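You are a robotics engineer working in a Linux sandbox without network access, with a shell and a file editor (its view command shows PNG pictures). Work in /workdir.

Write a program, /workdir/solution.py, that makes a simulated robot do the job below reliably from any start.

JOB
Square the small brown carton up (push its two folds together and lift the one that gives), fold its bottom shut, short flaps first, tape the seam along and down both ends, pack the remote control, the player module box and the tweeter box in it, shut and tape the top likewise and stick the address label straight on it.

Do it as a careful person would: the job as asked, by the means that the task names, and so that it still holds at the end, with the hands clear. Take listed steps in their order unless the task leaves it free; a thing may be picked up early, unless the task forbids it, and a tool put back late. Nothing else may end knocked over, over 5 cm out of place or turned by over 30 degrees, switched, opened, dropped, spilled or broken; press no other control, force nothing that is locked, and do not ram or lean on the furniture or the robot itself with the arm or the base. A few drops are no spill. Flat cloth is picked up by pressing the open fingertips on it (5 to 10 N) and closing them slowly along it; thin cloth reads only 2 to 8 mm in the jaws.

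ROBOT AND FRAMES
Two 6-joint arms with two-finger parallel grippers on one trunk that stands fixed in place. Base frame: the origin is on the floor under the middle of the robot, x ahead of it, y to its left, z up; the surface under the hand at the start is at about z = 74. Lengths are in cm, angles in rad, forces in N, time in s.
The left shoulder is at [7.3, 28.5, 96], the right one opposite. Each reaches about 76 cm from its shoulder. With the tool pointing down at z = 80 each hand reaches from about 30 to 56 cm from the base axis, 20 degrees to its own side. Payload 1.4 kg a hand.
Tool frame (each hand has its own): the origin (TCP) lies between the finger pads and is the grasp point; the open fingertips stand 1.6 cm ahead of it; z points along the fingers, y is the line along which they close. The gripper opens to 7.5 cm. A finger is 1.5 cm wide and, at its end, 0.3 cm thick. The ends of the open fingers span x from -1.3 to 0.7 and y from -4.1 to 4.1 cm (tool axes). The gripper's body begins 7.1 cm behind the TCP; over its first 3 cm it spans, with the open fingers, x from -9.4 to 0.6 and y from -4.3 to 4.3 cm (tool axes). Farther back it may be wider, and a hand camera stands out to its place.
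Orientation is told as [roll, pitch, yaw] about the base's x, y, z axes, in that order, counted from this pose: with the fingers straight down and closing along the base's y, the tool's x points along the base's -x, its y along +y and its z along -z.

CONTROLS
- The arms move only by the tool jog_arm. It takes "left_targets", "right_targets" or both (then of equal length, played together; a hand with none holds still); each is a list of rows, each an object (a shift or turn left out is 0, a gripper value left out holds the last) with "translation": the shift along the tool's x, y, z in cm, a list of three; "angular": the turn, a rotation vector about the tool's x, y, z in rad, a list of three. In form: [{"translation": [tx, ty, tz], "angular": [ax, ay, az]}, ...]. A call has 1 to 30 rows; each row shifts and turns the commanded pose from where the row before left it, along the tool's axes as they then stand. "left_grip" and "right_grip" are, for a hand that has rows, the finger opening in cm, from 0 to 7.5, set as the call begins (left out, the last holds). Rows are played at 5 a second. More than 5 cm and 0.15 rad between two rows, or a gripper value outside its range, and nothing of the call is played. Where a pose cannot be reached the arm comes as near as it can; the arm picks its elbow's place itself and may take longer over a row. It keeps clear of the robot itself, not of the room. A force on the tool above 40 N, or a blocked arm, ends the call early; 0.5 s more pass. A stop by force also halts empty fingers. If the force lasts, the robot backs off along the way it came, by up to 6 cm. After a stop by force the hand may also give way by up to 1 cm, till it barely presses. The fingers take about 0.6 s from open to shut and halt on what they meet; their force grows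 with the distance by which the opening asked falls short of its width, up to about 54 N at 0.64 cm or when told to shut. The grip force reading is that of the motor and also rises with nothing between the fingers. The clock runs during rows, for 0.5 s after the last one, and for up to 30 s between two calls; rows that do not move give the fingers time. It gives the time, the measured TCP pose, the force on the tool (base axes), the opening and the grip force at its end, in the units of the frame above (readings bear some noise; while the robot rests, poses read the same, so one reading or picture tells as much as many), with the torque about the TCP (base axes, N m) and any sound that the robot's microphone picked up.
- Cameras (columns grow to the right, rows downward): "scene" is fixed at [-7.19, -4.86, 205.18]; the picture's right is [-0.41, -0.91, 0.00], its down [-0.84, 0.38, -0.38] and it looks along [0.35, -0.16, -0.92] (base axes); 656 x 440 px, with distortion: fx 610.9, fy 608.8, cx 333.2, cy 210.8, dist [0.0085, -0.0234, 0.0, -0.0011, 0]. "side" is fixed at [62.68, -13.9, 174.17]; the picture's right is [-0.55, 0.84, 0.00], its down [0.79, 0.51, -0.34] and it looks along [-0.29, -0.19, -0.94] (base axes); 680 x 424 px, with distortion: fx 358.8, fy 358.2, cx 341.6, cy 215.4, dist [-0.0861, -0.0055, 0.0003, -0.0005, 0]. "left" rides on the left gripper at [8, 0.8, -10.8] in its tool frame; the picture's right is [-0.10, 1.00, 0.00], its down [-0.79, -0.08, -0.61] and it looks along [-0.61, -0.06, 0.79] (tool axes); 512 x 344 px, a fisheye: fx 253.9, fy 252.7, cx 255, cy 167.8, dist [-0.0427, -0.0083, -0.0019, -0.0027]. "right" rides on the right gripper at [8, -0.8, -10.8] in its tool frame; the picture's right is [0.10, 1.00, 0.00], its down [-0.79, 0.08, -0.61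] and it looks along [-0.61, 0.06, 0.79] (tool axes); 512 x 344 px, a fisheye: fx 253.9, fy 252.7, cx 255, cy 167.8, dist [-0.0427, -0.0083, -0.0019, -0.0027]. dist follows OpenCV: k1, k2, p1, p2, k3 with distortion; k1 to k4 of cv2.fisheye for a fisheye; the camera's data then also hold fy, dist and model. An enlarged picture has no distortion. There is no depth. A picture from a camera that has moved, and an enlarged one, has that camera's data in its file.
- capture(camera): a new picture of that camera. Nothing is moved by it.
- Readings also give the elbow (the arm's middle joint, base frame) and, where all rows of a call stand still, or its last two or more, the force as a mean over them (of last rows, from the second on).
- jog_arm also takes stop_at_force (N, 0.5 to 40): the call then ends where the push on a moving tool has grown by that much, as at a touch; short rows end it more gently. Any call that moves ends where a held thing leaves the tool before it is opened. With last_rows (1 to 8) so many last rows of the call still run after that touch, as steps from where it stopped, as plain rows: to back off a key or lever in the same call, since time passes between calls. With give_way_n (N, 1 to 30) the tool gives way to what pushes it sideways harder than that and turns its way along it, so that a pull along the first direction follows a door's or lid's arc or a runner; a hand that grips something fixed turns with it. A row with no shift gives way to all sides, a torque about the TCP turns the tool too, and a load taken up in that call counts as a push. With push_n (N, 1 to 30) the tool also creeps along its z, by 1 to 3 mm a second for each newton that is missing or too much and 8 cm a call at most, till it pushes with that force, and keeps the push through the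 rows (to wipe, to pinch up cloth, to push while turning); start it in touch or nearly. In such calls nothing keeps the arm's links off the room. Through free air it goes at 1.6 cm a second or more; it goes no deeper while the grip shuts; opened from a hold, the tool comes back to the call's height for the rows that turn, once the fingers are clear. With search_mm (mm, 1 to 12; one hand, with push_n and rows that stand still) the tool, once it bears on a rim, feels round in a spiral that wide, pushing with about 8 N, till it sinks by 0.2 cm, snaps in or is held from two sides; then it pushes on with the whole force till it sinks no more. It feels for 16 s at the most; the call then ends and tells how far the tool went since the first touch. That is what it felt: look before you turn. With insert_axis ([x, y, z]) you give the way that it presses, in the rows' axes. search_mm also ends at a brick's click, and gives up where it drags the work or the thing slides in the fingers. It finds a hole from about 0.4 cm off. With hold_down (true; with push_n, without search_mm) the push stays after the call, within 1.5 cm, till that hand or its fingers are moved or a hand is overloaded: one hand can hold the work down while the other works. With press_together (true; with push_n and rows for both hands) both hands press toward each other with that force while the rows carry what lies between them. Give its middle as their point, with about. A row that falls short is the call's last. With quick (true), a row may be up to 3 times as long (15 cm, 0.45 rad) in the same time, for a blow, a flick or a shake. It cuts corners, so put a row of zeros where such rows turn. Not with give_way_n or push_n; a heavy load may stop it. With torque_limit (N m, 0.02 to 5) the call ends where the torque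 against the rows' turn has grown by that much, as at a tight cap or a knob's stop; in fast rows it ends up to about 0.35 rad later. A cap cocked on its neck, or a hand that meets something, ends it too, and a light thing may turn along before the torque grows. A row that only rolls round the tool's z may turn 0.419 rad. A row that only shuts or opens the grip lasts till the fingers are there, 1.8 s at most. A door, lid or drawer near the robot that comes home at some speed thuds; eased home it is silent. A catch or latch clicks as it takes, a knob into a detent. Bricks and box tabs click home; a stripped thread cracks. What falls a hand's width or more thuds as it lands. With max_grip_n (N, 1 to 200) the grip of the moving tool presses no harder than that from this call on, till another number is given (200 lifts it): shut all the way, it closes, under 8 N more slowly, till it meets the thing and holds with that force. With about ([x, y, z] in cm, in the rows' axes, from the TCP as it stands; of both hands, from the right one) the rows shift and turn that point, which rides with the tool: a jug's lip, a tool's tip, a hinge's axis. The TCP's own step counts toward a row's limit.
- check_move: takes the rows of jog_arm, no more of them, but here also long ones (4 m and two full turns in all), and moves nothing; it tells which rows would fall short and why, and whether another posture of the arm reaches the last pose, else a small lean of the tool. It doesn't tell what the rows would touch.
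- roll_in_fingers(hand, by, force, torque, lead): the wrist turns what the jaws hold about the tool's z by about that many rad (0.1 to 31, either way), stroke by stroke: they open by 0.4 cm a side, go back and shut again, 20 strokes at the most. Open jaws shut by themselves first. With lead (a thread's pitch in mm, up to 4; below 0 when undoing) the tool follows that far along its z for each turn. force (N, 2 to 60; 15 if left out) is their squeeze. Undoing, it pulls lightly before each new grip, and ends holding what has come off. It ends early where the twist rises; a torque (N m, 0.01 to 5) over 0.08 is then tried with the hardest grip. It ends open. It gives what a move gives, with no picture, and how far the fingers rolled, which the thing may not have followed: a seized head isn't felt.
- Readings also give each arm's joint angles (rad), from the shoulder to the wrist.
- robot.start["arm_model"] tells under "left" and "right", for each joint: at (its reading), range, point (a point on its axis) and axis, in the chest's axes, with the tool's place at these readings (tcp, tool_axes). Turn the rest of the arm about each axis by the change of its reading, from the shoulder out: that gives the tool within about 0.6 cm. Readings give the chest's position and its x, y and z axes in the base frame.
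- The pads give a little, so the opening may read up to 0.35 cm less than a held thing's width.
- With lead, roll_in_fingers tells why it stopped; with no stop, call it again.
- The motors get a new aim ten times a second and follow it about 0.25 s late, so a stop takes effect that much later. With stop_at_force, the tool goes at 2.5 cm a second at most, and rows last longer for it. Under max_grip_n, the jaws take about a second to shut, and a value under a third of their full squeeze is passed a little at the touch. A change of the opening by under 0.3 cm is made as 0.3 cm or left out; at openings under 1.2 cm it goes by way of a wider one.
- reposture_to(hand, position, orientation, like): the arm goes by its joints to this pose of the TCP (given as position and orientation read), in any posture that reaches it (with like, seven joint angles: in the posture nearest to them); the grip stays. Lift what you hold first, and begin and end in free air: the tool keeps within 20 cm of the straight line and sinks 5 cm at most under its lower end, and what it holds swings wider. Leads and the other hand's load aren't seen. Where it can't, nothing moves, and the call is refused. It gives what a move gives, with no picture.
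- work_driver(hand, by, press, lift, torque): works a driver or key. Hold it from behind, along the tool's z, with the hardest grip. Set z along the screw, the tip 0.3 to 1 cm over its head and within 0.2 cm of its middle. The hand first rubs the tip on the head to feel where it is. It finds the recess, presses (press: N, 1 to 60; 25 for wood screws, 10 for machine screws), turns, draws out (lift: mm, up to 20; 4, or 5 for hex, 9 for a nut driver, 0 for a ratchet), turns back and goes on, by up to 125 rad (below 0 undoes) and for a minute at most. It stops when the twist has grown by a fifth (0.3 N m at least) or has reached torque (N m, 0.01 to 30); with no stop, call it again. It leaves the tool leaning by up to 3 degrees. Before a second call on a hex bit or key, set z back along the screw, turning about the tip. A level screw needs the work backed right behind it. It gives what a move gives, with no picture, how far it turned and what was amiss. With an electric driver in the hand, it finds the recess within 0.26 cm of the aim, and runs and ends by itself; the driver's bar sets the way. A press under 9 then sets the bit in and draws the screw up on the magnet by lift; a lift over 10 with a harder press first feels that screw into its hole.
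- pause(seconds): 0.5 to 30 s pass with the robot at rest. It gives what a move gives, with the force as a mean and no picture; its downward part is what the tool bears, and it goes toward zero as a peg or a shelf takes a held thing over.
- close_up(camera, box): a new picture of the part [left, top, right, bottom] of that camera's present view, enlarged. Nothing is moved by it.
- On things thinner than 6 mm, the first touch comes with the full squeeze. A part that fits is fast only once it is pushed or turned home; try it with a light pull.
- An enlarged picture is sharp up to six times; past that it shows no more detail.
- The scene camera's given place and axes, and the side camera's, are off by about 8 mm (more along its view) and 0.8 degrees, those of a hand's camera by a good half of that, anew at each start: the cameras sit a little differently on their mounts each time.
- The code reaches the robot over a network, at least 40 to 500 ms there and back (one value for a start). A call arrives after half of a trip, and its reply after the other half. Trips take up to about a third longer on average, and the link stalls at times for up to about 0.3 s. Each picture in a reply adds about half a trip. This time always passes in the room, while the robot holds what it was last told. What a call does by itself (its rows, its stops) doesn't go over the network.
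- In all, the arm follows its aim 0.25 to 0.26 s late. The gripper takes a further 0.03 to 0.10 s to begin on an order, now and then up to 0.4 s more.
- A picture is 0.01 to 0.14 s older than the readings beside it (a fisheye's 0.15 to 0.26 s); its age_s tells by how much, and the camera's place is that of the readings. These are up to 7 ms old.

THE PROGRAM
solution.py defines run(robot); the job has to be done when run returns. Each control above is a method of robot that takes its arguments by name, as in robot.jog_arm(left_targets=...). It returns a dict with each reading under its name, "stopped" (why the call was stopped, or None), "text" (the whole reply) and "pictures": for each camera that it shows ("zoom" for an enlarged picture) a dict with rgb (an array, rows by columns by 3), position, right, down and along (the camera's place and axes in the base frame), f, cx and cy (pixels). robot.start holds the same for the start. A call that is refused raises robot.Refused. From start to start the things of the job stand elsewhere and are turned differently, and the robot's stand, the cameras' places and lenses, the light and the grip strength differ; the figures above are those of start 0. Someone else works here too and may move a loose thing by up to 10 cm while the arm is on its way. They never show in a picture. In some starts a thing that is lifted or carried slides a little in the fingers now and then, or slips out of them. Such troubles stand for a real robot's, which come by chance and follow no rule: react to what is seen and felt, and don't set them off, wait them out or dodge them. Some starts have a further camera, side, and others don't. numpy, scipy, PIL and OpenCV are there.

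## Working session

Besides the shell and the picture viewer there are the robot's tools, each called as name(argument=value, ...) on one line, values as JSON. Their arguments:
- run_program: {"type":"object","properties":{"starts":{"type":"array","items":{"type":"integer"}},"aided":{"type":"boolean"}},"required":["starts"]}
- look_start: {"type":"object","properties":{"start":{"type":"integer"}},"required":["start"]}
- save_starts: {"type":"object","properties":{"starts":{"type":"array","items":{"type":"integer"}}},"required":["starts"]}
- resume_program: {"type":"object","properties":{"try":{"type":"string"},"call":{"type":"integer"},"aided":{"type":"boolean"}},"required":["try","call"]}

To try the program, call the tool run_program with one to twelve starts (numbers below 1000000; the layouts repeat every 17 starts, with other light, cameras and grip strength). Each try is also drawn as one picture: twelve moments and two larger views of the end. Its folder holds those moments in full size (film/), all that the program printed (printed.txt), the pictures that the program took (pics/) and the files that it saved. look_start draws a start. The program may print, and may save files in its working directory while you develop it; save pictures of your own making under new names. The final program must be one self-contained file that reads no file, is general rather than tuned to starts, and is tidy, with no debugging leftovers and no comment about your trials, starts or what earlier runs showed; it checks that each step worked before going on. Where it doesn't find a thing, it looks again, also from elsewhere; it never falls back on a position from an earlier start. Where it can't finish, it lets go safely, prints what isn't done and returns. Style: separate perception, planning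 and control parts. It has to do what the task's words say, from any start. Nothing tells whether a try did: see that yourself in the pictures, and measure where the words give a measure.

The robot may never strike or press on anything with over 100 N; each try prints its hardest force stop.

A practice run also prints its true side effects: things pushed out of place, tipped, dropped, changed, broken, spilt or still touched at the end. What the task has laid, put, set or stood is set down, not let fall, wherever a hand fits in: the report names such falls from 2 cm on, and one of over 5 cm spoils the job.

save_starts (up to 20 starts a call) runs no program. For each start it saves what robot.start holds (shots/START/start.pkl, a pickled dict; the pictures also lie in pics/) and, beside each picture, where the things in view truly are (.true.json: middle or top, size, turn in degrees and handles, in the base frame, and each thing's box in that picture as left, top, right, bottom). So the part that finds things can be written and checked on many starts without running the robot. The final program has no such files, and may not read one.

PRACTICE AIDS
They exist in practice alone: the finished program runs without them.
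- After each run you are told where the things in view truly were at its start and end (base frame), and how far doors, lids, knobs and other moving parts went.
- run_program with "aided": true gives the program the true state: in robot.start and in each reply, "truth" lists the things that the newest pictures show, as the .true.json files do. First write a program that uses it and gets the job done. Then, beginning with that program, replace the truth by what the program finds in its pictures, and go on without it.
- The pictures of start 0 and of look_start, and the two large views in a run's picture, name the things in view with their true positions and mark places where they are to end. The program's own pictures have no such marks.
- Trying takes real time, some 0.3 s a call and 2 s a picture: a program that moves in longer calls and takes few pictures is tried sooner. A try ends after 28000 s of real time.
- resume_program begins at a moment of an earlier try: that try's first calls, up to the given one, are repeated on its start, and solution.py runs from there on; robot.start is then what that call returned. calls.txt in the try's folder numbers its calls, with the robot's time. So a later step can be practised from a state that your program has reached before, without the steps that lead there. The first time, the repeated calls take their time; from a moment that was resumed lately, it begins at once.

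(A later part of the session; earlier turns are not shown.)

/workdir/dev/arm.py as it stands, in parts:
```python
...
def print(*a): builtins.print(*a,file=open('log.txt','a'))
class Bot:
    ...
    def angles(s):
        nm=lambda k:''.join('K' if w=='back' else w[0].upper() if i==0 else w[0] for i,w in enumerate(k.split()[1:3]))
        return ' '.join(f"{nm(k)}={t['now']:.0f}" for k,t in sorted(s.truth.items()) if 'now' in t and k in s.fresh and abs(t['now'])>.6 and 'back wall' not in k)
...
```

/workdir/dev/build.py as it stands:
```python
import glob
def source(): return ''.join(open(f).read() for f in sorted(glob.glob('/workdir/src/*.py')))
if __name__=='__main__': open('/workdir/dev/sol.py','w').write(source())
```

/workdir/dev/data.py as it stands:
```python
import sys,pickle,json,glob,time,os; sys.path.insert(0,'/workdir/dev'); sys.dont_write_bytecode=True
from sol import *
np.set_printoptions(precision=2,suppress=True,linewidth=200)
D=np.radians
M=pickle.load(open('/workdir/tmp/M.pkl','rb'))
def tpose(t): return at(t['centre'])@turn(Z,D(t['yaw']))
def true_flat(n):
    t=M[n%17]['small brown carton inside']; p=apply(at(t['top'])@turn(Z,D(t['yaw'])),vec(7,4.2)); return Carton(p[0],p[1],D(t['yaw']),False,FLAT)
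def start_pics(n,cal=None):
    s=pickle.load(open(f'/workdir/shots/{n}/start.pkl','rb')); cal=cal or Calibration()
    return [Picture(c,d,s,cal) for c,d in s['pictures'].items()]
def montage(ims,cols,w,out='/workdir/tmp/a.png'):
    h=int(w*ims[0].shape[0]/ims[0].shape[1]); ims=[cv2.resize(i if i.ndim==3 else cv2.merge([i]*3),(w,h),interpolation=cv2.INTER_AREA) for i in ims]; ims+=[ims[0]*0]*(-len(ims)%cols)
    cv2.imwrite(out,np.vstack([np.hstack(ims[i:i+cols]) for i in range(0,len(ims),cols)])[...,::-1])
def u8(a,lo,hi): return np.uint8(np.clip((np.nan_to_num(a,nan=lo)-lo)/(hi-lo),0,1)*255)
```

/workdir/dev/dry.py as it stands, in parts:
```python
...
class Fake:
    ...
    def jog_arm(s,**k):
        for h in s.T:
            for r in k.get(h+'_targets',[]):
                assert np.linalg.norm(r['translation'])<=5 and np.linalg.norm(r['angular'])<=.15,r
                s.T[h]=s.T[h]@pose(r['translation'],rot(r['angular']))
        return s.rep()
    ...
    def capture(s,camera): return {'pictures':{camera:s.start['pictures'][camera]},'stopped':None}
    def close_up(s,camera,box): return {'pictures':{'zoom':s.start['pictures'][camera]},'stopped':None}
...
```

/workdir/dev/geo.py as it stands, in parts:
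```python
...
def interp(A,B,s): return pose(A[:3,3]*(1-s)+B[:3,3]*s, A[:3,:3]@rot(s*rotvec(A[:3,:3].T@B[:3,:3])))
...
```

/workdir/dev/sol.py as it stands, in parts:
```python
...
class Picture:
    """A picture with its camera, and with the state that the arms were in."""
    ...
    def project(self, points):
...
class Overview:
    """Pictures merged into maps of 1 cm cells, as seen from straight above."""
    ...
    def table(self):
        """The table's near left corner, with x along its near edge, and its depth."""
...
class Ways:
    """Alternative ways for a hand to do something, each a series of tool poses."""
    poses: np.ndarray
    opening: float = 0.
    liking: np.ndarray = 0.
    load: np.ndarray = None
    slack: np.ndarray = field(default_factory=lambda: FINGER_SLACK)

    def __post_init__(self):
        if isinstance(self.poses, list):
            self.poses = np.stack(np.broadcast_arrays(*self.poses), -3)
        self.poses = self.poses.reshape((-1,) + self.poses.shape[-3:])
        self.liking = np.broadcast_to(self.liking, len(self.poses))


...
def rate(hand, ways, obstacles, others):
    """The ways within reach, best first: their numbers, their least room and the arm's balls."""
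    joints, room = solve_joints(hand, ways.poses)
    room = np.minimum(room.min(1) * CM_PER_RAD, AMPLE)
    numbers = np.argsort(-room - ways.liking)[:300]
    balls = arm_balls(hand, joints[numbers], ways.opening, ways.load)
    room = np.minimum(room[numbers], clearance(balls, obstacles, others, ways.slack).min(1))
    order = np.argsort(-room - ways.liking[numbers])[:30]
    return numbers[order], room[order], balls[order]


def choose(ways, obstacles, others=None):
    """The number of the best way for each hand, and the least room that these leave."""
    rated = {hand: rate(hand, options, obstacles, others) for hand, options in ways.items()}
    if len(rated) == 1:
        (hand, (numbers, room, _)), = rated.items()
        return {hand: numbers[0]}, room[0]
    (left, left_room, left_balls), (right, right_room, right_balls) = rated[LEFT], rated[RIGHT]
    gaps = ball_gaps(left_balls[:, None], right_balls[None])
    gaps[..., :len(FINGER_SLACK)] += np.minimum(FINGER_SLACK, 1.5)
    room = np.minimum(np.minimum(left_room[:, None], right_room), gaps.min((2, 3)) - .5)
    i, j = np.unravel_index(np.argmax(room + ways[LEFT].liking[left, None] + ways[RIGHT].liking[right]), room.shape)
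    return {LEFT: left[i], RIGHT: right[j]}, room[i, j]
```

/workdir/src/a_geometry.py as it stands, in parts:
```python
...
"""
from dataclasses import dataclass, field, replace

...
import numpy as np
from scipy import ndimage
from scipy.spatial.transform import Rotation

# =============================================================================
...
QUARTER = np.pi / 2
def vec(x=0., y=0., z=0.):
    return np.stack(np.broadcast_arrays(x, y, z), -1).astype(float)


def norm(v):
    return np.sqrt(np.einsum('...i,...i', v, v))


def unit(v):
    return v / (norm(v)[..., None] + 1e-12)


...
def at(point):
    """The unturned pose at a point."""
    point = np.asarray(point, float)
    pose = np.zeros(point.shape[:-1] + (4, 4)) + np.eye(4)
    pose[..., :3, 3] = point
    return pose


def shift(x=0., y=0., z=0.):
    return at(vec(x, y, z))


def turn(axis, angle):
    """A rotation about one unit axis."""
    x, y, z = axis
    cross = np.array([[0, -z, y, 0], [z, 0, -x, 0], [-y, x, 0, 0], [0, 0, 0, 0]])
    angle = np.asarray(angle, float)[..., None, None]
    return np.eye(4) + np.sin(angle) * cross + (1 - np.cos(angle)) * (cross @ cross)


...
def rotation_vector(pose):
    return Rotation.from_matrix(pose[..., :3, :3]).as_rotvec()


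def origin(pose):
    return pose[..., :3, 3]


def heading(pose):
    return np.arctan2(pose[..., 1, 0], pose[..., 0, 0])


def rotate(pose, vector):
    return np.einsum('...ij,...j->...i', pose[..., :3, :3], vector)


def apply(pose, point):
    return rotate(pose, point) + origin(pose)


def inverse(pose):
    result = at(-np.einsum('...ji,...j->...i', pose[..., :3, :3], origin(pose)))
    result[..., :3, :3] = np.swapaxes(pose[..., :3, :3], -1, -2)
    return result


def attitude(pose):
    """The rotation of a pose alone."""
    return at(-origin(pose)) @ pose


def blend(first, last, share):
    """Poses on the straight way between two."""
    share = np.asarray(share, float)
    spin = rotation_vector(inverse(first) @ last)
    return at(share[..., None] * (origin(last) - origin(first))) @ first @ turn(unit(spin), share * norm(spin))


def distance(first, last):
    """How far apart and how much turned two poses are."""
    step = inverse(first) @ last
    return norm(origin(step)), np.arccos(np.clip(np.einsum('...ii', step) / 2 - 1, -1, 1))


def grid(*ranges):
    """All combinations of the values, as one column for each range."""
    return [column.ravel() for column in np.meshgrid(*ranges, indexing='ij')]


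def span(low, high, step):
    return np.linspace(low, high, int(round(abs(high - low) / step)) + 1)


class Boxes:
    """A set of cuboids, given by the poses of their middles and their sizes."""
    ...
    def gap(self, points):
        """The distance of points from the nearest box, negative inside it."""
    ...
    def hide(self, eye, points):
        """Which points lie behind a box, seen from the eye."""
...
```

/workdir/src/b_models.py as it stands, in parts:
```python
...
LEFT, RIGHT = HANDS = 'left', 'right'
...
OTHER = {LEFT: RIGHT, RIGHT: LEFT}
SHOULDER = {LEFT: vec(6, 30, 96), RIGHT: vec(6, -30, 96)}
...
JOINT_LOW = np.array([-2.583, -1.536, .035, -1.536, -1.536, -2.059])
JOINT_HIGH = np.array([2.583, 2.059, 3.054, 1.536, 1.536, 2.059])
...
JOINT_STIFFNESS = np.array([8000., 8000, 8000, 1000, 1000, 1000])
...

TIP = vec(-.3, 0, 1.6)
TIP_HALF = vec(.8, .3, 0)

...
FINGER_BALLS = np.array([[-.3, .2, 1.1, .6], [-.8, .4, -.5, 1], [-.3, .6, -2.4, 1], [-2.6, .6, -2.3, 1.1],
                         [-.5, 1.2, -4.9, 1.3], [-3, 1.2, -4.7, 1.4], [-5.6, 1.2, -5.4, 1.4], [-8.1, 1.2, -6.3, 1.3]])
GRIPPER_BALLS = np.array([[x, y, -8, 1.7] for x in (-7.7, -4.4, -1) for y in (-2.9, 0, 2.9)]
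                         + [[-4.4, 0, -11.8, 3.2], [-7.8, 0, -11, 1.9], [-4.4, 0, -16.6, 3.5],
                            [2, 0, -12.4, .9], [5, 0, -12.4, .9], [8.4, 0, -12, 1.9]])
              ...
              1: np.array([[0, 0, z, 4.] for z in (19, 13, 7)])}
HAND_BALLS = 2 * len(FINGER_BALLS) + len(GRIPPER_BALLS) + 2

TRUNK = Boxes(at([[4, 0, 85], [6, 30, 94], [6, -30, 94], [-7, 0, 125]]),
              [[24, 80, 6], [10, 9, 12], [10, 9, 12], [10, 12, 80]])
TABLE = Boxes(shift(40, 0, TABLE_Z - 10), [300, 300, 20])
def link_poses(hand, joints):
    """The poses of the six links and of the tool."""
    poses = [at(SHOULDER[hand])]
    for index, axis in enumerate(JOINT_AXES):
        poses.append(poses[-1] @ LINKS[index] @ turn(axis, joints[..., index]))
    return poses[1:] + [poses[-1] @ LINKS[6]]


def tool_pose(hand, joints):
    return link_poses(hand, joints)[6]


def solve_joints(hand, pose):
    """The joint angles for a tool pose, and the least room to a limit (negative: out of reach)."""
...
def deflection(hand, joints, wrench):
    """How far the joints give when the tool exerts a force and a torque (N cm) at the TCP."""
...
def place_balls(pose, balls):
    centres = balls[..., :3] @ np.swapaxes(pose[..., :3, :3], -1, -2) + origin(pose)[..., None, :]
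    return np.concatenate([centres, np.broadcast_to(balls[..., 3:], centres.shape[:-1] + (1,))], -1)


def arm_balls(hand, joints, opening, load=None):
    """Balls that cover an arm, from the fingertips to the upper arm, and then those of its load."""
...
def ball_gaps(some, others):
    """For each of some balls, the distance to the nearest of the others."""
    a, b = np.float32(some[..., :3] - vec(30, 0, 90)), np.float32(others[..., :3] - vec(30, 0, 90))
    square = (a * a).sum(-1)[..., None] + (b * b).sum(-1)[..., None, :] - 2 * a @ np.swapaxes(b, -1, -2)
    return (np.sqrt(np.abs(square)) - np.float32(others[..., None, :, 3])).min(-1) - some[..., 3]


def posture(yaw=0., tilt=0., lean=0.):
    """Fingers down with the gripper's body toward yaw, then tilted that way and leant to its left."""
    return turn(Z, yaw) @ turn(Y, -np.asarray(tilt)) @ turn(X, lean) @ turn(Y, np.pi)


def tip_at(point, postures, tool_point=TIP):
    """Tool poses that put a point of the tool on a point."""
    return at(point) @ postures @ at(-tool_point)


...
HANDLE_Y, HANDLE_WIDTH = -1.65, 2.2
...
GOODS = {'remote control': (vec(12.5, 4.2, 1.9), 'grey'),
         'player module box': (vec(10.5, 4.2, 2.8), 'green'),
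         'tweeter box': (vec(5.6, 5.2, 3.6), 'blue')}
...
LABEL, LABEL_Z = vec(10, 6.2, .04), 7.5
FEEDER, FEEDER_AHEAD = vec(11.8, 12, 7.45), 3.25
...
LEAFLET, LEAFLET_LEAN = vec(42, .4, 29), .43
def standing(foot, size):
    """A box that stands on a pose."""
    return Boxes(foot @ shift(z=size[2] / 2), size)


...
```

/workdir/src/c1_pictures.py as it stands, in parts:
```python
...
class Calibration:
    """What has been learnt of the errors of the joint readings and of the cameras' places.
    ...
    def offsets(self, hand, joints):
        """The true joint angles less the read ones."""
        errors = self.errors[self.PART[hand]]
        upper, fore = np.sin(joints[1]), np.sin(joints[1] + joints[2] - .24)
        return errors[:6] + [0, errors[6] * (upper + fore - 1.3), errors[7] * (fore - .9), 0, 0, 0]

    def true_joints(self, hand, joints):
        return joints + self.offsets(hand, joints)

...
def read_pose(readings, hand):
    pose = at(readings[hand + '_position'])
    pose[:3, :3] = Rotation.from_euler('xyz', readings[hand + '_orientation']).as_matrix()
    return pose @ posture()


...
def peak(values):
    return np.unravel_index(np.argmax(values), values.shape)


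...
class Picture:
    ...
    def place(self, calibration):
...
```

```bash
cd /workdir; python3 - <<'E'
import re
p='src/b_models.py'; s=open(p).read()
s=s.replace("[[24, 80, 6], [10, 9, 12]","[[24, 88, 6], [10, 9, 12]")
open(p,'w').write(s)
p='src/a_geometry.py'; s=open(p).read()
s=s.replace("from scipy import ndimage\n","from scipy import ndimage\nfrom scipy.sparse.csgraph import dijkstra\n")
open(p,'w').write(s)
E
cat > src/d_planning.py <<'E'


# =============================================================================
# Planning: hand postures, and clear ways between them
# =============================================================================

CM_PER_RAD = 12.
AMPLE = 3.
# The nearer a part of the finger is to its tip, the closer it may come to things.
FINGER_SLACK = np.repeat([9, 3, 1.7, 1.7, .7, .7, .5, .3], 2)
NO_SLACK = np.zeros(0)
JOINT_LEVERS = np.array([40., 40, 35, 30, 30, 25])


class Trouble(Exception):
    """Something cannot be done, or did not go as planned."""


@dataclass
class Ways:
    """Alternative ways for a hand to do something, each a series of tool poses."""
    poses: np.ndarray
    opening: float = 0.
    liking: np.ndarray = 0.
    load: np.ndarray = None
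    slack: np.ndarray = field(default_factory=lambda: FINGER_SLACK)

    def __post_init__(self):
        if isinstance(self.poses, list):
            self.poses = np.stack(np.broadcast_arrays(*self.poses), -3)
        self.poses = self.poses.reshape((-1,) + self.poses.shape[-3:])
        self.liking = np.broadcast_to(self.liking, len(self.poses))


def clearances(balls, obstacles, others=None, slack=NO_SLACK):
    """How far each ball of an arm stays from the table, the robot, the obstacles and other balls."""
    gaps = (obstacles + TRUNK + TABLE).gap(balls[..., :3]) - balls[..., 3]
    if others is not None:
        gaps = np.minimum(gaps, ball_gaps(balls, others))
    gaps[..., :len(slack)] += slack
    gaps[..., UPPER_ARM] += [0, 3, 9]
    loose = np.r_[:HAND_BALLS, UPPER_ARM.stop:balls.shape[-2]]
    gaps[..., loose] = np.minimum(gaps[..., loose], ball_gaps(balls[..., loose, :], balls[..., UPPER_ARM, :]) + 1)
    return gaps


def rate(hand, ways, obstacles, others):
    """The ways within reach, best first: their numbers, their least room and the arm's balls."""
    joints, room = solve_joints(hand, ways.poses)
    room = np.minimum(room.min(1) * CM_PER_RAD, AMPLE)
    numbers = np.argsort(-worth(room) - ways.liking)[:300]
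    balls = arm_balls(hand, joints[numbers], ways.opening, ways.load)
    room = np.minimum(room[numbers], clearances(balls, obstacles, others, ways.slack).min((1, 2)))
    order = np.argsort(-worth(room) - ways.liking[numbers])[:30]
    return numbers[order], room[order], balls[order]


def worth(room):
    """Room is worth the more the scarcer it is."""
    return room + 4 * np.minimum(room, .7)


def choose(ways, obstacles, others=None):
    """The number of the best way for each hand, and the least room that these leave."""
    rated = {hand: rate(hand, options, obstacles, others) for hand, options in ways.items()}
    if len(rated) == 1:
        (hand, (numbers, room, _)), = rated.items()
        return {hand: numbers[0]}, room[0]
    (left, left_room, left_balls), (right, right_room, right_balls) = rated[LEFT], rated[RIGHT]
    gaps = ball_gaps(left_balls[:, None], right_balls[None])
    gaps[..., :len(FINGER_SLACK)] += np.minimum(FINGER_SLACK, 1.5)
    room = np.minimum(np.minimum(left_room[:, None], right_room), gaps.min((2, 3)) - .5)
    i, j = peak(worth(room) + ways[LEFT].liking[left, None] + ways[RIGHT].liking[right])
    return {LEFT: left[i], RIGHT: right[j]}, room[i, j]


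def stride(first, last):
    """About how far an arm's parts move between two sets of joint angles."""
    return norm((last - first) * JOINT_LEVERS)


def detours(hand, first, last):
    """Joint angles to pass through where the straight way is blocked."""
    ends = tool_pose(hand, np.array([first, last]))
    up, back = grid([0, 4, 9, 15, 22], [0, 5, 10])
    raised, room = solve_joints(hand, (shift(z=up) @ ends[:, None] @ shift(z=-back)).reshape(-1, 4, 4))
    chance = np.random.default_rng(0)
    between = first + chance.random((110, 1)) * (last - first)
    between += [0, -.25, -.1, 0, 0, 0] + chance.normal(size=(110, 6)) * np.linspace(.15, .7, 110)[:, None]
    return np.clip(np.concatenate([raised[room > -.6], between]), JOINT_LOW + .08, JOINT_HIGH - .08)


def route(hand, first, last, opening, load, obstacles, others):
    """The corners of a clear way from one set of joint angles to another, or None."""
    def gaps(joints):
        return clearances(arm_balls(hand, joints, opening, load), obstacles, others)

    def clear(joints, margin):
        eased = end_gaps + (.1 * stride(ends, joints[:, None]) - .5)[..., None]
        return np.all(gaps(joints) > np.minimum(eased.min(1), margin), 1)

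    def passable(a, b, margin):
        return clear(np.linspace(a, b, int(stride(a, b) / 2) + 3), margin).all()

    ends = np.array([first, last])
    end_gaps = gaps(ends)
    if passable(first, last, 2.5):
        return ends
    for margin in (2.5, 1.2):
        nodes = np.concatenate([ends, detours(hand, first, last)])
        nodes = nodes[clear(nodes, margin)]
        costs = stride(nodes[:, None], nodes) + 6
        proven = set()
        for _ in range(400):
            before = dijkstra(costs, indices=1, return_predecessors=True)[1]
            if before[0] < 0:
                break
            way = [0]
            while way[-1] != 1:
                way.append(before[way[-1]])
            for a, b in set(zip(way, way[1:])) - proven:
                if not passable(nodes[a], nodes[b], margin):
                    costs[a, b] = costs[b, a] = 0
                    break
                proven.add((a, b))
            else:
                return nodes[way]
    return None


GAZE = unit(vec(-.41, 0, .91))


def viewing(target, ranges, slopes, bearings, rolls):
    """Tool poses that hold the hand's camera on a target, from all these places."""
    far, slope, bearing, roll = grid(ranges, slopes, bearings, rolls)
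    return (at(target) @ posture(bearing, QUARTER - slope) @ shift(z=-far) @ turn(Z, roll)
            @ turn(Y, -np.arcsin(GAZE[0])) @ at(-Calibration.LENS))
E
python3 - <<'E'
p='/workdir/src/b_models.py'; s=open(p).read()
s=s.replace("HAND_BALLS = 2 * len(FINGER_BALLS) + len(GRIPPER_BALLS) + 2\n","HAND_BALLS = 2 * len(FINGER_BALLS) + len(GRIPPER_BALLS) + 2\nUPPER_ARM = slice(HAND_BALLS + 5, HAND_BALLS + 8)\n")
s=s.replace("TIP = vec(-.3, 0, 1.6)\n","WIDE_OPEN = 7.5\nTIP = vec(-.3, 0, 1.6)\n")
open(p,'w').write(s)
E
cat > src/e_control.py <<'E'


# =============================================================================
# Control
# =============================================================================

ROW_SHIFT, ROW_TURN = 4.4, .132


@dataclass
class Aim:
    """A tool pose, and the force and torque that the tool is to exert there."""
    pose: np.ndarray
    wrench: np.ndarray = field(default_factory=lambda: np.zeros(6))


@dataclass
class Load:
    """A thing in a hand: its pose in the tool's frame, and in its own its balls and centre of weight."""
    pose: np.ndarray
    shape: np.ndarray
    weight: float = 0.
    balance: np.ndarray = field(default_factory=vec)

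    @property
    def balls(self):
        return place_balls(self.pose, self.shape)


def wrench_at(pose, point, force):
    torque = np.cross(rotate(pose, point), force)
    return np.concatenate([np.broadcast_to(force, torque.shape), torque], -1)


def pushing(pose, force, point=TIP):
    return Aim(pose, wrench_at(pose, point, force))


class Arms:
    """Moves the hands to true poses. The joints are springs, so a force is a command beyond the pose."""

    def __init__(self, robot, calibration):
        self.robot, self.calibration = robot, calibration
        self.readings = robot.start
        self.commands = {hand: read_pose(robot.start, hand) for hand in HANDS}
        self.aims = {hand: Aim(self.commands[hand]) for hand in HANDS}
        self.loads = {}
        self.sounds = []

    def joints(self, hand):
        return self.calibration.true_joints(hand, solve_joints(hand, read_pose(self.readings, hand))[0])

    def pose(self, hand):
        return tool_pose(hand, self.joints(hand))

    def opening(self, hand):
        return self.readings[hand + '_grip_width']

    def load_balls(self, hand):
        return self.loads[hand].balls if hand in self.loads else None

    def balls(self, hand):
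        return arm_balls(hand, self.joints(hand), self.opening(hand), self.load_balls(hand))

    def force(self, hand, point=TIP):
        """The force that a point of the tool exerts, judged by how far the joints trail their command."""
        read, commanded = solve_joints(hand, np.array([read_pose(self.readings, hand), self.commands[hand]]))[0]
        pose = tool_pose(hand, read)
        trail = commanded - read - deflection(hand, read, self._weight(hand, pose))
        per_newton = deflection(hand, read, wrench_at(pose, point, np.eye(3)))
        weights = np.sqrt(JOINT_STIFFNESS)
        return np.linalg.lstsq((per_newton * weights).T, trail * weights, rcond=None)[0]

    def move(self, ways, pace=1., grips=None, **options):
        """Take each hand in straight lines through its aims (or bare poses), both hands in step."""
        count = max(len(way) for way in ways.values())
        corners = {}
        for hand, way in ways.items():
            aims = [aim if isinstance(aim, Aim) else Aim(aim) for aim in way]
            corners[hand] = [self.aims[hand]] + aims + aims[-1:] * (count - len(aims))
        poses, wrenches = {hand: [] for hand in ways}, {hand: [] for hand in ways}
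        for index in range(count):
            pieces = int(max(self._rows(aims[index].pose, aims[index + 1].pose) for aims in corners.values()) * 1.05) + 1
            shares = np.arange(1, pieces + 1) / pieces
            for hand, aims in corners.items():
                first, last = aims[index:index + 2]
                poses[hand].extend(blend(first.pose, last.pose, shares))
                wrenches[hand].extend(first.wrench + shares[:, None] * (last.wrench - first.wrench))
        self.aims.update({hand: aims[-1] for hand, aims in corners.items()})
        self._play({hand: self._command_joints(hand, np.array(poses[hand]), np.array(wrenches[hand])) for hand in ways},
                   pace, grips, options)

    def follow(self, routes, pace=1., grips=None):
        """Take the hands through free air by way of these true joint angles."""
        poses = {hand: tool_pose(hand, joints) for hand, joints in routes.items()}
        self.aims.update({hand: Aim(way[-1]) for hand, way in poses.items()})
        self._play({hand: self._command_joints(hand, way, np.zeros(6)) for hand, way in poses.items()}, pace, grips, {})
        self.trim(*routes)

    def grip(self, openings, force=200):
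        """Set the jaws, and wait until they are there."""
        self.move({hand: [self.aims[hand]] * 3 for hand in openings}, grips=openings, max_grip_n=force)

    def trim(self, *hands):
        """In free air a hand rests close to its command, which keeps the record of that from drifting."""
        for hand in hands:
            read = solve_joints(hand, read_pose(self.readings, hand))[0]
            unloaded = tool_pose(hand, read + deflection(hand, read, self._weight(hand, self.commands[hand])))
            apart, turned = distance(self.commands[hand], unloaded)
            self.commands[hand] = blend(self.commands[hand], unloaded, .5 if apart < 1.2 and turned < .06 else 1.)

    @staticmethod
    def _rows(first, last):
        apart, turned = distance(first, last)
        return np.maximum(apart / ROW_SHIFT, turned / ROW_TURN)

    def _weight(self, hand, pose):
        load = self.loads.get(hand)
        return np.zeros(6) if load is None else wrench_at(pose, apply(load.pose, load.balance), load.weight * Z)

    def _command_joints(self, hand, poses, wrenches):
        """Where a joint would pass its limit, the tool gives up its direction and keeps its tip in place."""
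        tips = apply(poses, TIP)
        for _ in range(6):
            joints = solve_joints(hand, poses)[0]
            lead = deflection(hand, joints, wrenches + self._weight(hand, poses)) - self.calibration.offsets(hand, joints)
            commanded = np.clip(joints + lead, JOINT_LOW + [.02, .02, .3, .02, .02, .02], JOINT_HIGH - .02)
            if np.allclose(commanded, joints + lead):
                break
            poses = tip_at(tips, attitude(tool_pose(hand, commanded - lead)))
        return commanded

    def _play(self, paths, pace, grips, options):
        """Cut ways through commanded joint angles into rows, and play them."""
        paths = {hand: np.vstack([solve_joints(hand, self.commands[hand])[0], path]) for hand, path in paths.items()}
        fine = [tool_pose(hand, np.linspace(path[:-1], path[1:], 9)) for hand, path in paths.items()]
        counts = np.max([8 * self._rows(poses[:-1], poses[1:]).max(0) for poses in fine], 0) // pace + 1
        poses = {hand: tool_pose(hand, np.concatenate([np.linspace(a, b, int(count) + 1)[1:]
                                                       for a, b, count in zip(path, path[1:], counts)]))
                 for hand, path in paths.items()}
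        for start in range(0, int(counts.sum()), 30):
            arguments = {hand + '_grip': float(opening) for hand, opening in (grips or {}).items()}
            for hand, way in poses.items():
                way = np.concatenate([[self.commands[hand]], way[start:start + 30]])
                self.commands[hand] = way[-1]
                arguments[hand + '_targets'] = [{'translation': origin(row).tolist(), 'angular': rotation_vector(row).tolist()}
                                                for row in inverse(way[:-1]) @ way[1:]]
            try:
                self.readings = self.robot.jog_arm(**arguments, **options)
                stopped = self.readings['stopped']
            except self.robot.Refused as refusal:
                stopped = str(refusal)
            self.sounds += [line for line in self.readings['text'].splitlines() if line.startswith('heard')]
            if stopped:
                for hand in poses:
                    self.commands[hand], self.aims[hand] = read_pose(self.readings, hand), Aim(self.pose(hand))
                raise Trouble(f'a move was stopped ({stopped})')
E
python3 - <<'E'
p='/workdir/src/c1_pictures.py'; s=open(p).read()
old=s[s.index("        upper, fore = np.sin(joints[1])"):s.index("    def true_joints")]
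new='''        upper, fore = np.sin(joints[..., 1:2]), np.sin(joints[..., 1:2] + joints[..., 2:3] - .24)
        shoulder, elbow = np.eye(6)[1:3]
        return errors[:6] + errors[6] * (upper + fore - 1.3) * shoulder + errors[7] * (fore - .9) * elbow

'''
s=s.replace(old,new); open(p,'w').write(s)
E
grep -h "TEXT" runs/044*/log.txt runs/045*/log.txt | head -5 | cut -c1-250
```

```text
277 TEXT heard: snap
```

```bash
cd /workdir; python3 dev/build.py; python3 - <<'E'
import sys; sys.path.insert(0,'/workdir/dev')
from data import *
ims=[]
no=[]
for n in range(51):
    s=pickle.load(open(f'/workdir/shots/{n}/start.pkl','rb'))
    if 'side' not in s['pictures']: no.append(n)
    if n in (1,2,6,7,15,20,23,24,32,33,41,49): ims.append(s['pictures']['scene']['rgb'])
print(no)
montage(ims,4,400)
E
```

```text
[]
```

View /workdir/tmp/a.png

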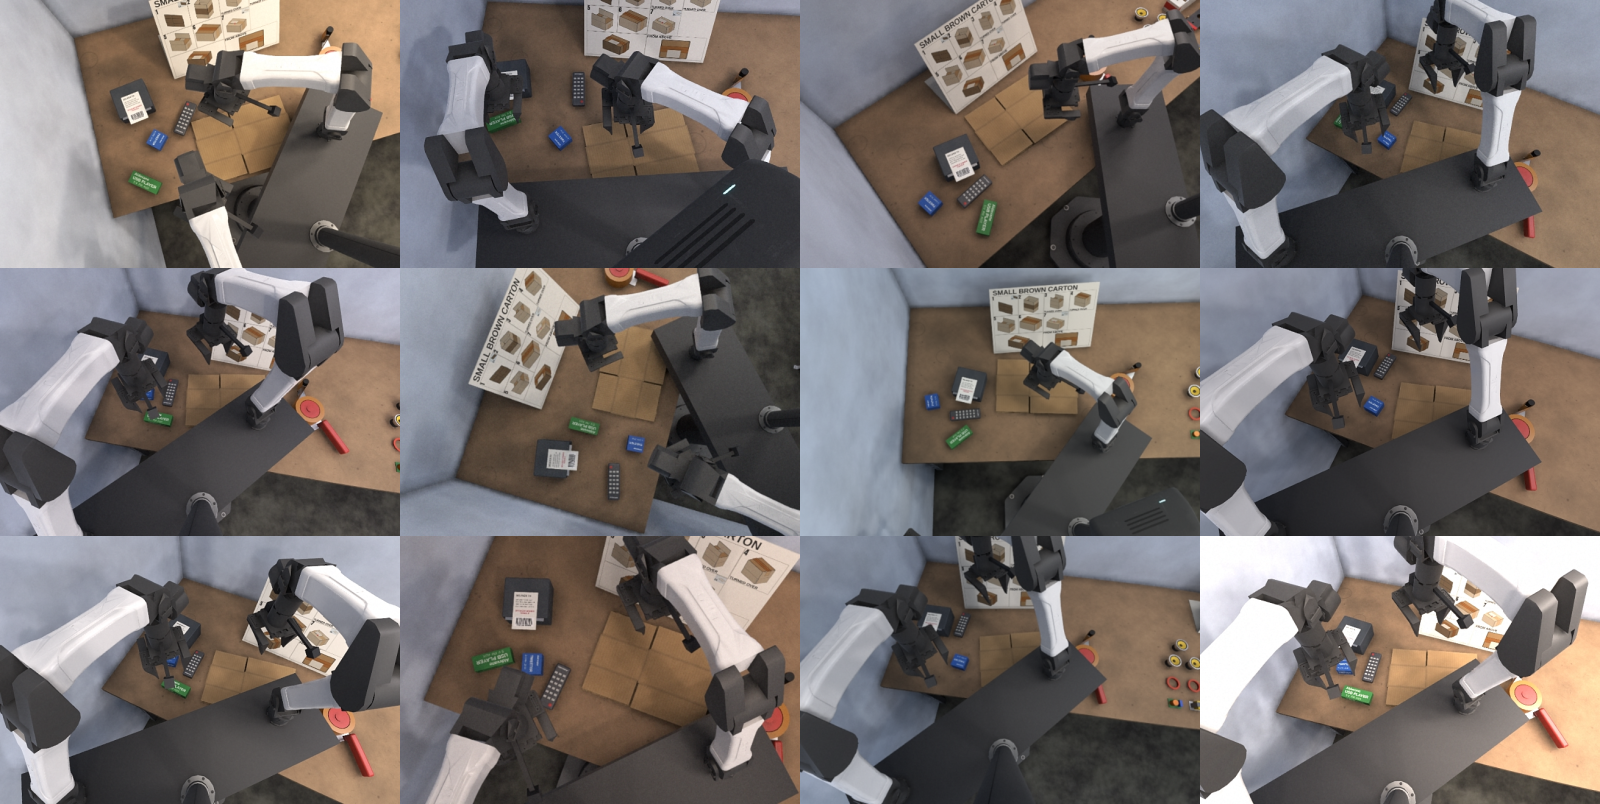

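```bash
cd /workdir; ls runs/045*/pics | head -8; ls runs/044*/pics | head -4; grep -n capture runs/045*/calls.txt | tail -3; du -sh runs; df -h /workdir | tail -1; cat runs/045*/pics/$(ls runs/045*/pics | grep json | head -1) | head -c 600; cat runs/045*/printed.txt | head
```

```text
351_zoom.json
351_zoom.png
352_side.json
352_side.png
354_side.json
354_side.png
356_side.json
356_side.png
317_zoom.json
317_zoom.png
328_side.json
328_side.png
331:331 549.5 s capture
333:333 553.9 s capture
336:336 558.9 s capture
257M	runs
/dev/vda        252G  2.0G   80G   3% /
{"position": [76.29, -21.18, 207.55], "right": [0.6771, 0.7359, 0.0], "down": [0.7072, -0.6506, -0.2768], "along": [-0.2037, 0.1874, -0.9609], "f": 2213.0, "cx": 216.7, "cy": 553.6, "age_s": 0.053}
```

```bash
cd /workdir; cat > src/c4_eyes.py <<'E'


# =============================================================================
# Perception: taking pictures, and what is known of the room
# =============================================================================

class Eyes:
    def __init__(self, robot, arms, calibration):
        self.robot, self.arms, self.calibration = robot, arms, calibration
        self.first = {camera: self._picture(camera, data) for camera, data in robot.start['pictures'].items()}
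        self.fixed = [camera for camera in self.first if camera not in HANDS]

    def take(self, *cameras):
        time.sleep(.25)
        return [self._picture(camera, self.robot.capture(camera=camera)['pictures'][camera]) for camera in cameras]

    def zoom(self, camera, point, radius):
        """An enlarged picture of what a fixed camera sees around a point."""
        whole = self.first[camera]
        half = radius * whole.focal / norm(point - origin(whole.pose))
        box = np.clip(whole.project(point) + [-half, half], 0, whole.valid.shape[::-1]).astype(int)
        if np.min(box[1] - box[0]) < 20:
            return []
        return [self._picture(camera, self.robot.close_up(camera=camera, box=box.ravel().tolist())['pictures']['zoom'])]

    def _picture(self, camera, data):
        loads = {hand: self.arms.load_balls(hand) for hand in HANDS}
        return Picture(camera, data, self.arms.readings, self.calibration, loads)


class World:
    """Where the things are. A thing in a hand has no place here."""

    def __init__(self):
        self.table = self.depth = self.carton = None
        self.places = {}

    def walls(self):
        return Boxes(self.table @ at([[-10, 0, 50], [0, self.depth + 10, 50]]), [[20, 400, 200], [400, 20, 200]])

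    def inset(self, points):
        """How far points are from the table's edges, negative beyond them."""
        along, deep, _ = np.moveaxis(apply(inverse(self.table), points), -1, 0)
        return np.minimum(along, np.minimum(deep, self.depth - deep))

    def obstacles(self, *without):
        boxes = self.walls()
        if self.carton and 'carton' not in without:
            boxes += self.carton.boxes()
        for name, place in self.places.items():
            if name not in without:
                boxes += bulk(name, place)
        return boxes
E
cat >> src/b_models.py <<'E'


def bulk(name, foot):
    """The room that a thing takes up on the table."""
    if name == 'leaflet':
        sides = foot @ shift(y=[0, 19.3]) @ turn(X, [-LEAFLET_LEAN, .27])
        return Boxes(sides @ shift(z=LEAFLET[2] / 2), [LEAFLET + 2] * 2)
    if name == 'label':
        return standing(foot @ shift(FEEDER_AHEAD), FEEDER) + standing(foot @ shift(z=LABEL_Z), LABEL)
    if name == 'tape gun':
        return standing(foot @ shift(6.6), vec(17.5, 12.5, 5.8)) + standing(foot @ shift(-8, HANDLE_Y), vec(15, 2.4, 4.5))
    return standing(foot, GOODS[name][0])
E
sed -i 's/^from dataclasses import/import time\nfrom dataclasses import/' src/a_geometry.py
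cat > src/f_work.py <<'E'


# =============================================================================
# The job: seeing, planning and moving put together
# =============================================================================

class Work:
    def __init__(self, robot):
        self.calibration = Calibration()
        self.arms = Arms(robot, self.calibration)
        self.eyes = Eyes(robot, self.arms, self.calibration)
        self.world = World()

    def choose(self, ways, obstacles, least=-.5, alone=False):
        """The numbers of the best ways. A single hand also keeps clear of the other one, unless that will have left."""
        others = None if alone or len(ways) == 2 else self.arms.balls(OTHER[next(iter(ways))])
        numbers, room = choose(ways, obstacles, others)
        if room < least:
            raise Trouble('the hands have no room for it')
        return numbers

    def travel(self, goals, grips=None, without=(), pace=1.):
        """Take the hands through free air to poses, together if they can."""
        arms, obstacles = self.arms, self.world.obstacles(*without)
        openings = {hand: max(arms.opening(hand), (grips or {}).get(hand, 0)) for hand in HANDS}

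        def balls(hand, joints):
            return arm_balls(hand, joints, openings[hand], arms.load_balls(hand))

        for order in permutations(goals):
            routes = {}
            for hand in order:
                other = OTHER[hand]
                others = balls(other, routes[other][-1] if other in routes else arms.joints(other))
                goal = np.clip(solve_joints(hand, goals[hand])[0], JOINT_LOW, JOINT_HIGH)
                routes[hand] = route(hand, arms.joints(hand), goal, openings[hand], arms.load_balls(hand), obstacles, others)
                if routes[hand] is None:
                    break
            else:
                break
        else:
            raise Trouble('there is no clear way for the hands')
        together = in_step(routes)
        turns = [{hand: way[1:]} for hand, way in routes.items()]
        if len(routes) == 2:
            swept = [balls(hand, np.linspace(way[:-1], way[1:], 20)) for hand, way in together.items()]
            gaps = ball_gaps(*swept).min(-1)
            if gaps.min() > min(3, gaps[0, 0] - .3, gaps[-1, -1] - .3):
                turns = [{hand: way[1:] for hand, way in together.items()}]
        for ways in turns:
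            arms.follow(ways, pace, {hand: opening for hand, opening in (grips or {}).items() if hand in ways})

    def view(self, hand, target, far, liking=None, without=(), alone=False):
        """A pose from which the hand's camera sees a point, by default a near one."""
        bearing = np.arctan2(*(target - SHOULDER[hand])[1::-1])
        poses = viewing(target, far * span(.9, 1.2, .15), span(.6, 1.5, .15), bearing + span(-1.4, 1.4, .35),
                        span(-1, 1, .5))
        joints, room = solve_joints(hand, poses)
        eyes, obstacles = apply(poses, Calibration.LENS), self.world.obstacles('carton', *without)
        hidden = np.mean([(obstacles + TRUNK).hide(target + aside, eyes) for aside in (5 * X + 4 * Z, -5 * X + 4 * Z, 4 * Z)], 0)
        liked = -stride(joints, self.arms.joints(hand)) / 60 if liking is None else liking(poses, joints)
        ways = Ways([poses], WIDE_OPEN, liked - 6 * hidden, self.arms.load_balls(hand), np.full(HAND_BALLS, -2.))
        return poses[self.choose({hand: ways}, self.world.obstacles(), -2, alone)[hand]]
E
cat >> src/d_planning.py <<'E'


def in_step(routes):
    """The routes with corners added, so that all take equally many steps."""
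    lengths = {hand: np.r_[0, np.cumsum(stride(way[:-1], way[1:]) + 1e-6)] for hand, way in routes.items()}
    shares = np.unique(np.concatenate([length / length[-1] for length in lengths.values()]))
    return {hand: np.transpose([np.interp(shares * lengths[hand][-1], lengths[hand], angles) for angles in way.T])
            for hand, way in routes.items()}
E
sed -i 's/^from dataclasses import dataclass, field, replace/&\nfrom itertools import permutations/' src/a_geometry.py
python3 dev/build.py; cat > tmp/v.py <<'E'
import sys; sys.path.insert(0,'/workdir/dev')
from data import *
for q in ([0,-.5,1.2,1.45,0,0],[0,-.7,1.45,1.3,0,0],[0,-.9,1.8,1.1,0,0],[0,-.3,1.2,1.4,0,0]):
    P=tool_pose(RIGHT,np.array(q)); e=apply(P,Calibration.LENS); g=rotate(P,GAZE); print(q,origin(P),e,e+g*(74-e[2])/g[2],[origin(p).round() for p in link_poses(RIGHT,np.array(q))[2:4]])
for n in range(17):
    ps=start_pics(n); o=Overview([p for p in ps if p.camera!='side']); tb,d=o.table(); o=Overview(ps); tb2,d2=o.table()
    print(n,origin(tb)[:2].round(),round(np.degrees(heading(tb))),d,origin(tb2)[:2].round(),round(np.degrees(heading(tb2))),d2,apply(inverse(tb2),SHOULDER[LEFT])[:2].round(),origin(true_flat(n).foot)[:2].round(),round(np.degrees(true_flat(n).yaw)))
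E
python3 tmp/v.py
```

```text
[0, -0.5, 1.2, 1.45, 0, 0] [ 24.24 -30.   124.94] [ 10.82 -30.   124.15] [329.93 -30.    74.  ] [array([ -5., -30., 119.]), array([  7., -30., 142.])]
[0, -0.7, 1.45, 1.3, 0, 0] [ 22.6  -30.   123.22] [  9.33 -30.   121.1 ] [851.22 -30.    74.  ] [array([ -9., -30., 116.]), array([  3., -30., 138.])]
[0, -0.9, 1.8, 1.1, 0, 0] [ 22.8  -30.   118.34] [  9.65 -30.   115.56] [7061.93  -30.     74.  ] [array([-13., -30., 112.]), array([  3., -30., 132.])]
[0, -0.3, 1.2, 1.4, 0, 0] [ 30.65 -30.   121.86] [ 17.26 -30.   123.09] [172.7 -30.   74. ] [array([  0., -30., 121.]), array([ 16., -30., 141.])]
0 [52. 23.] -134 69 [54. 23.] -135 71 [ 29. -38.] [ 27. -27.] -108
1 [60. 26.] -142 68 [56. 25.] -138 70 [ 34. -37.] [ 27. -19.] -137
2 [17. 53.] -93 69 [17. 54.] -94 70 [25. -9.] [26. -4.] -82
3 [48. 19.] -130 70 [48. 19.] -130 70 [ 19. -39.] [ 27. -35.] -128
4 [51. 31.] -134 69 [52. 32.] -134 69 [ 33. -32.] [ 35. -29.] -128
5 [54. 37.] -134 60 [54. 37.] -134 61 [ 39. -30.] [ 25. -14.] -149
6 [64. 23.] -144 70 [64. 23.] -142 71 [ 41. -41.] [ 40. -38.] -144
7 [44. 25.] -135 67 [44. 25.] -134 68 [ 23. -31.] [ 20. -28.] -123
8 [43. 23.] -134 61 [43. 23.] -130 67 [ 19. -32.] [ 29. -32.] -150
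9 [11. 51.] -87 69 [11. 52.] -87 69 [22. -6.] [31. -4.] -72
10 [52. 32.] -132 68 [51. 32.] -130 69 [ 31. -32.] [ 29. -27.] -132
11 [52. 27.] -130 51 [52. 27.] -130 70 [ 28. -36.] [ 28. -23.] -138
12 [23. 47.] -94 62 [24. 48.] -94 61 [ 19. -17.] [47. -5.] -110
13 [57. 30.] -130 69 [55. 31.] -129 70 [ 31. -38.] [ 40. -28.] -116
14 [58. 24.] -136 68 [58. 24.] -136 69 [ 33. -40.] [ 28. -29.] -165
15 [40. 24.] -135 66 [41. 24.] -136 69 [ 21. -28.] [ 21. -31.] -127
16 [55. 33.] -136 66 [54. 34.] -136 69 [ 37. -30.] [ 33. -28.] -136
```

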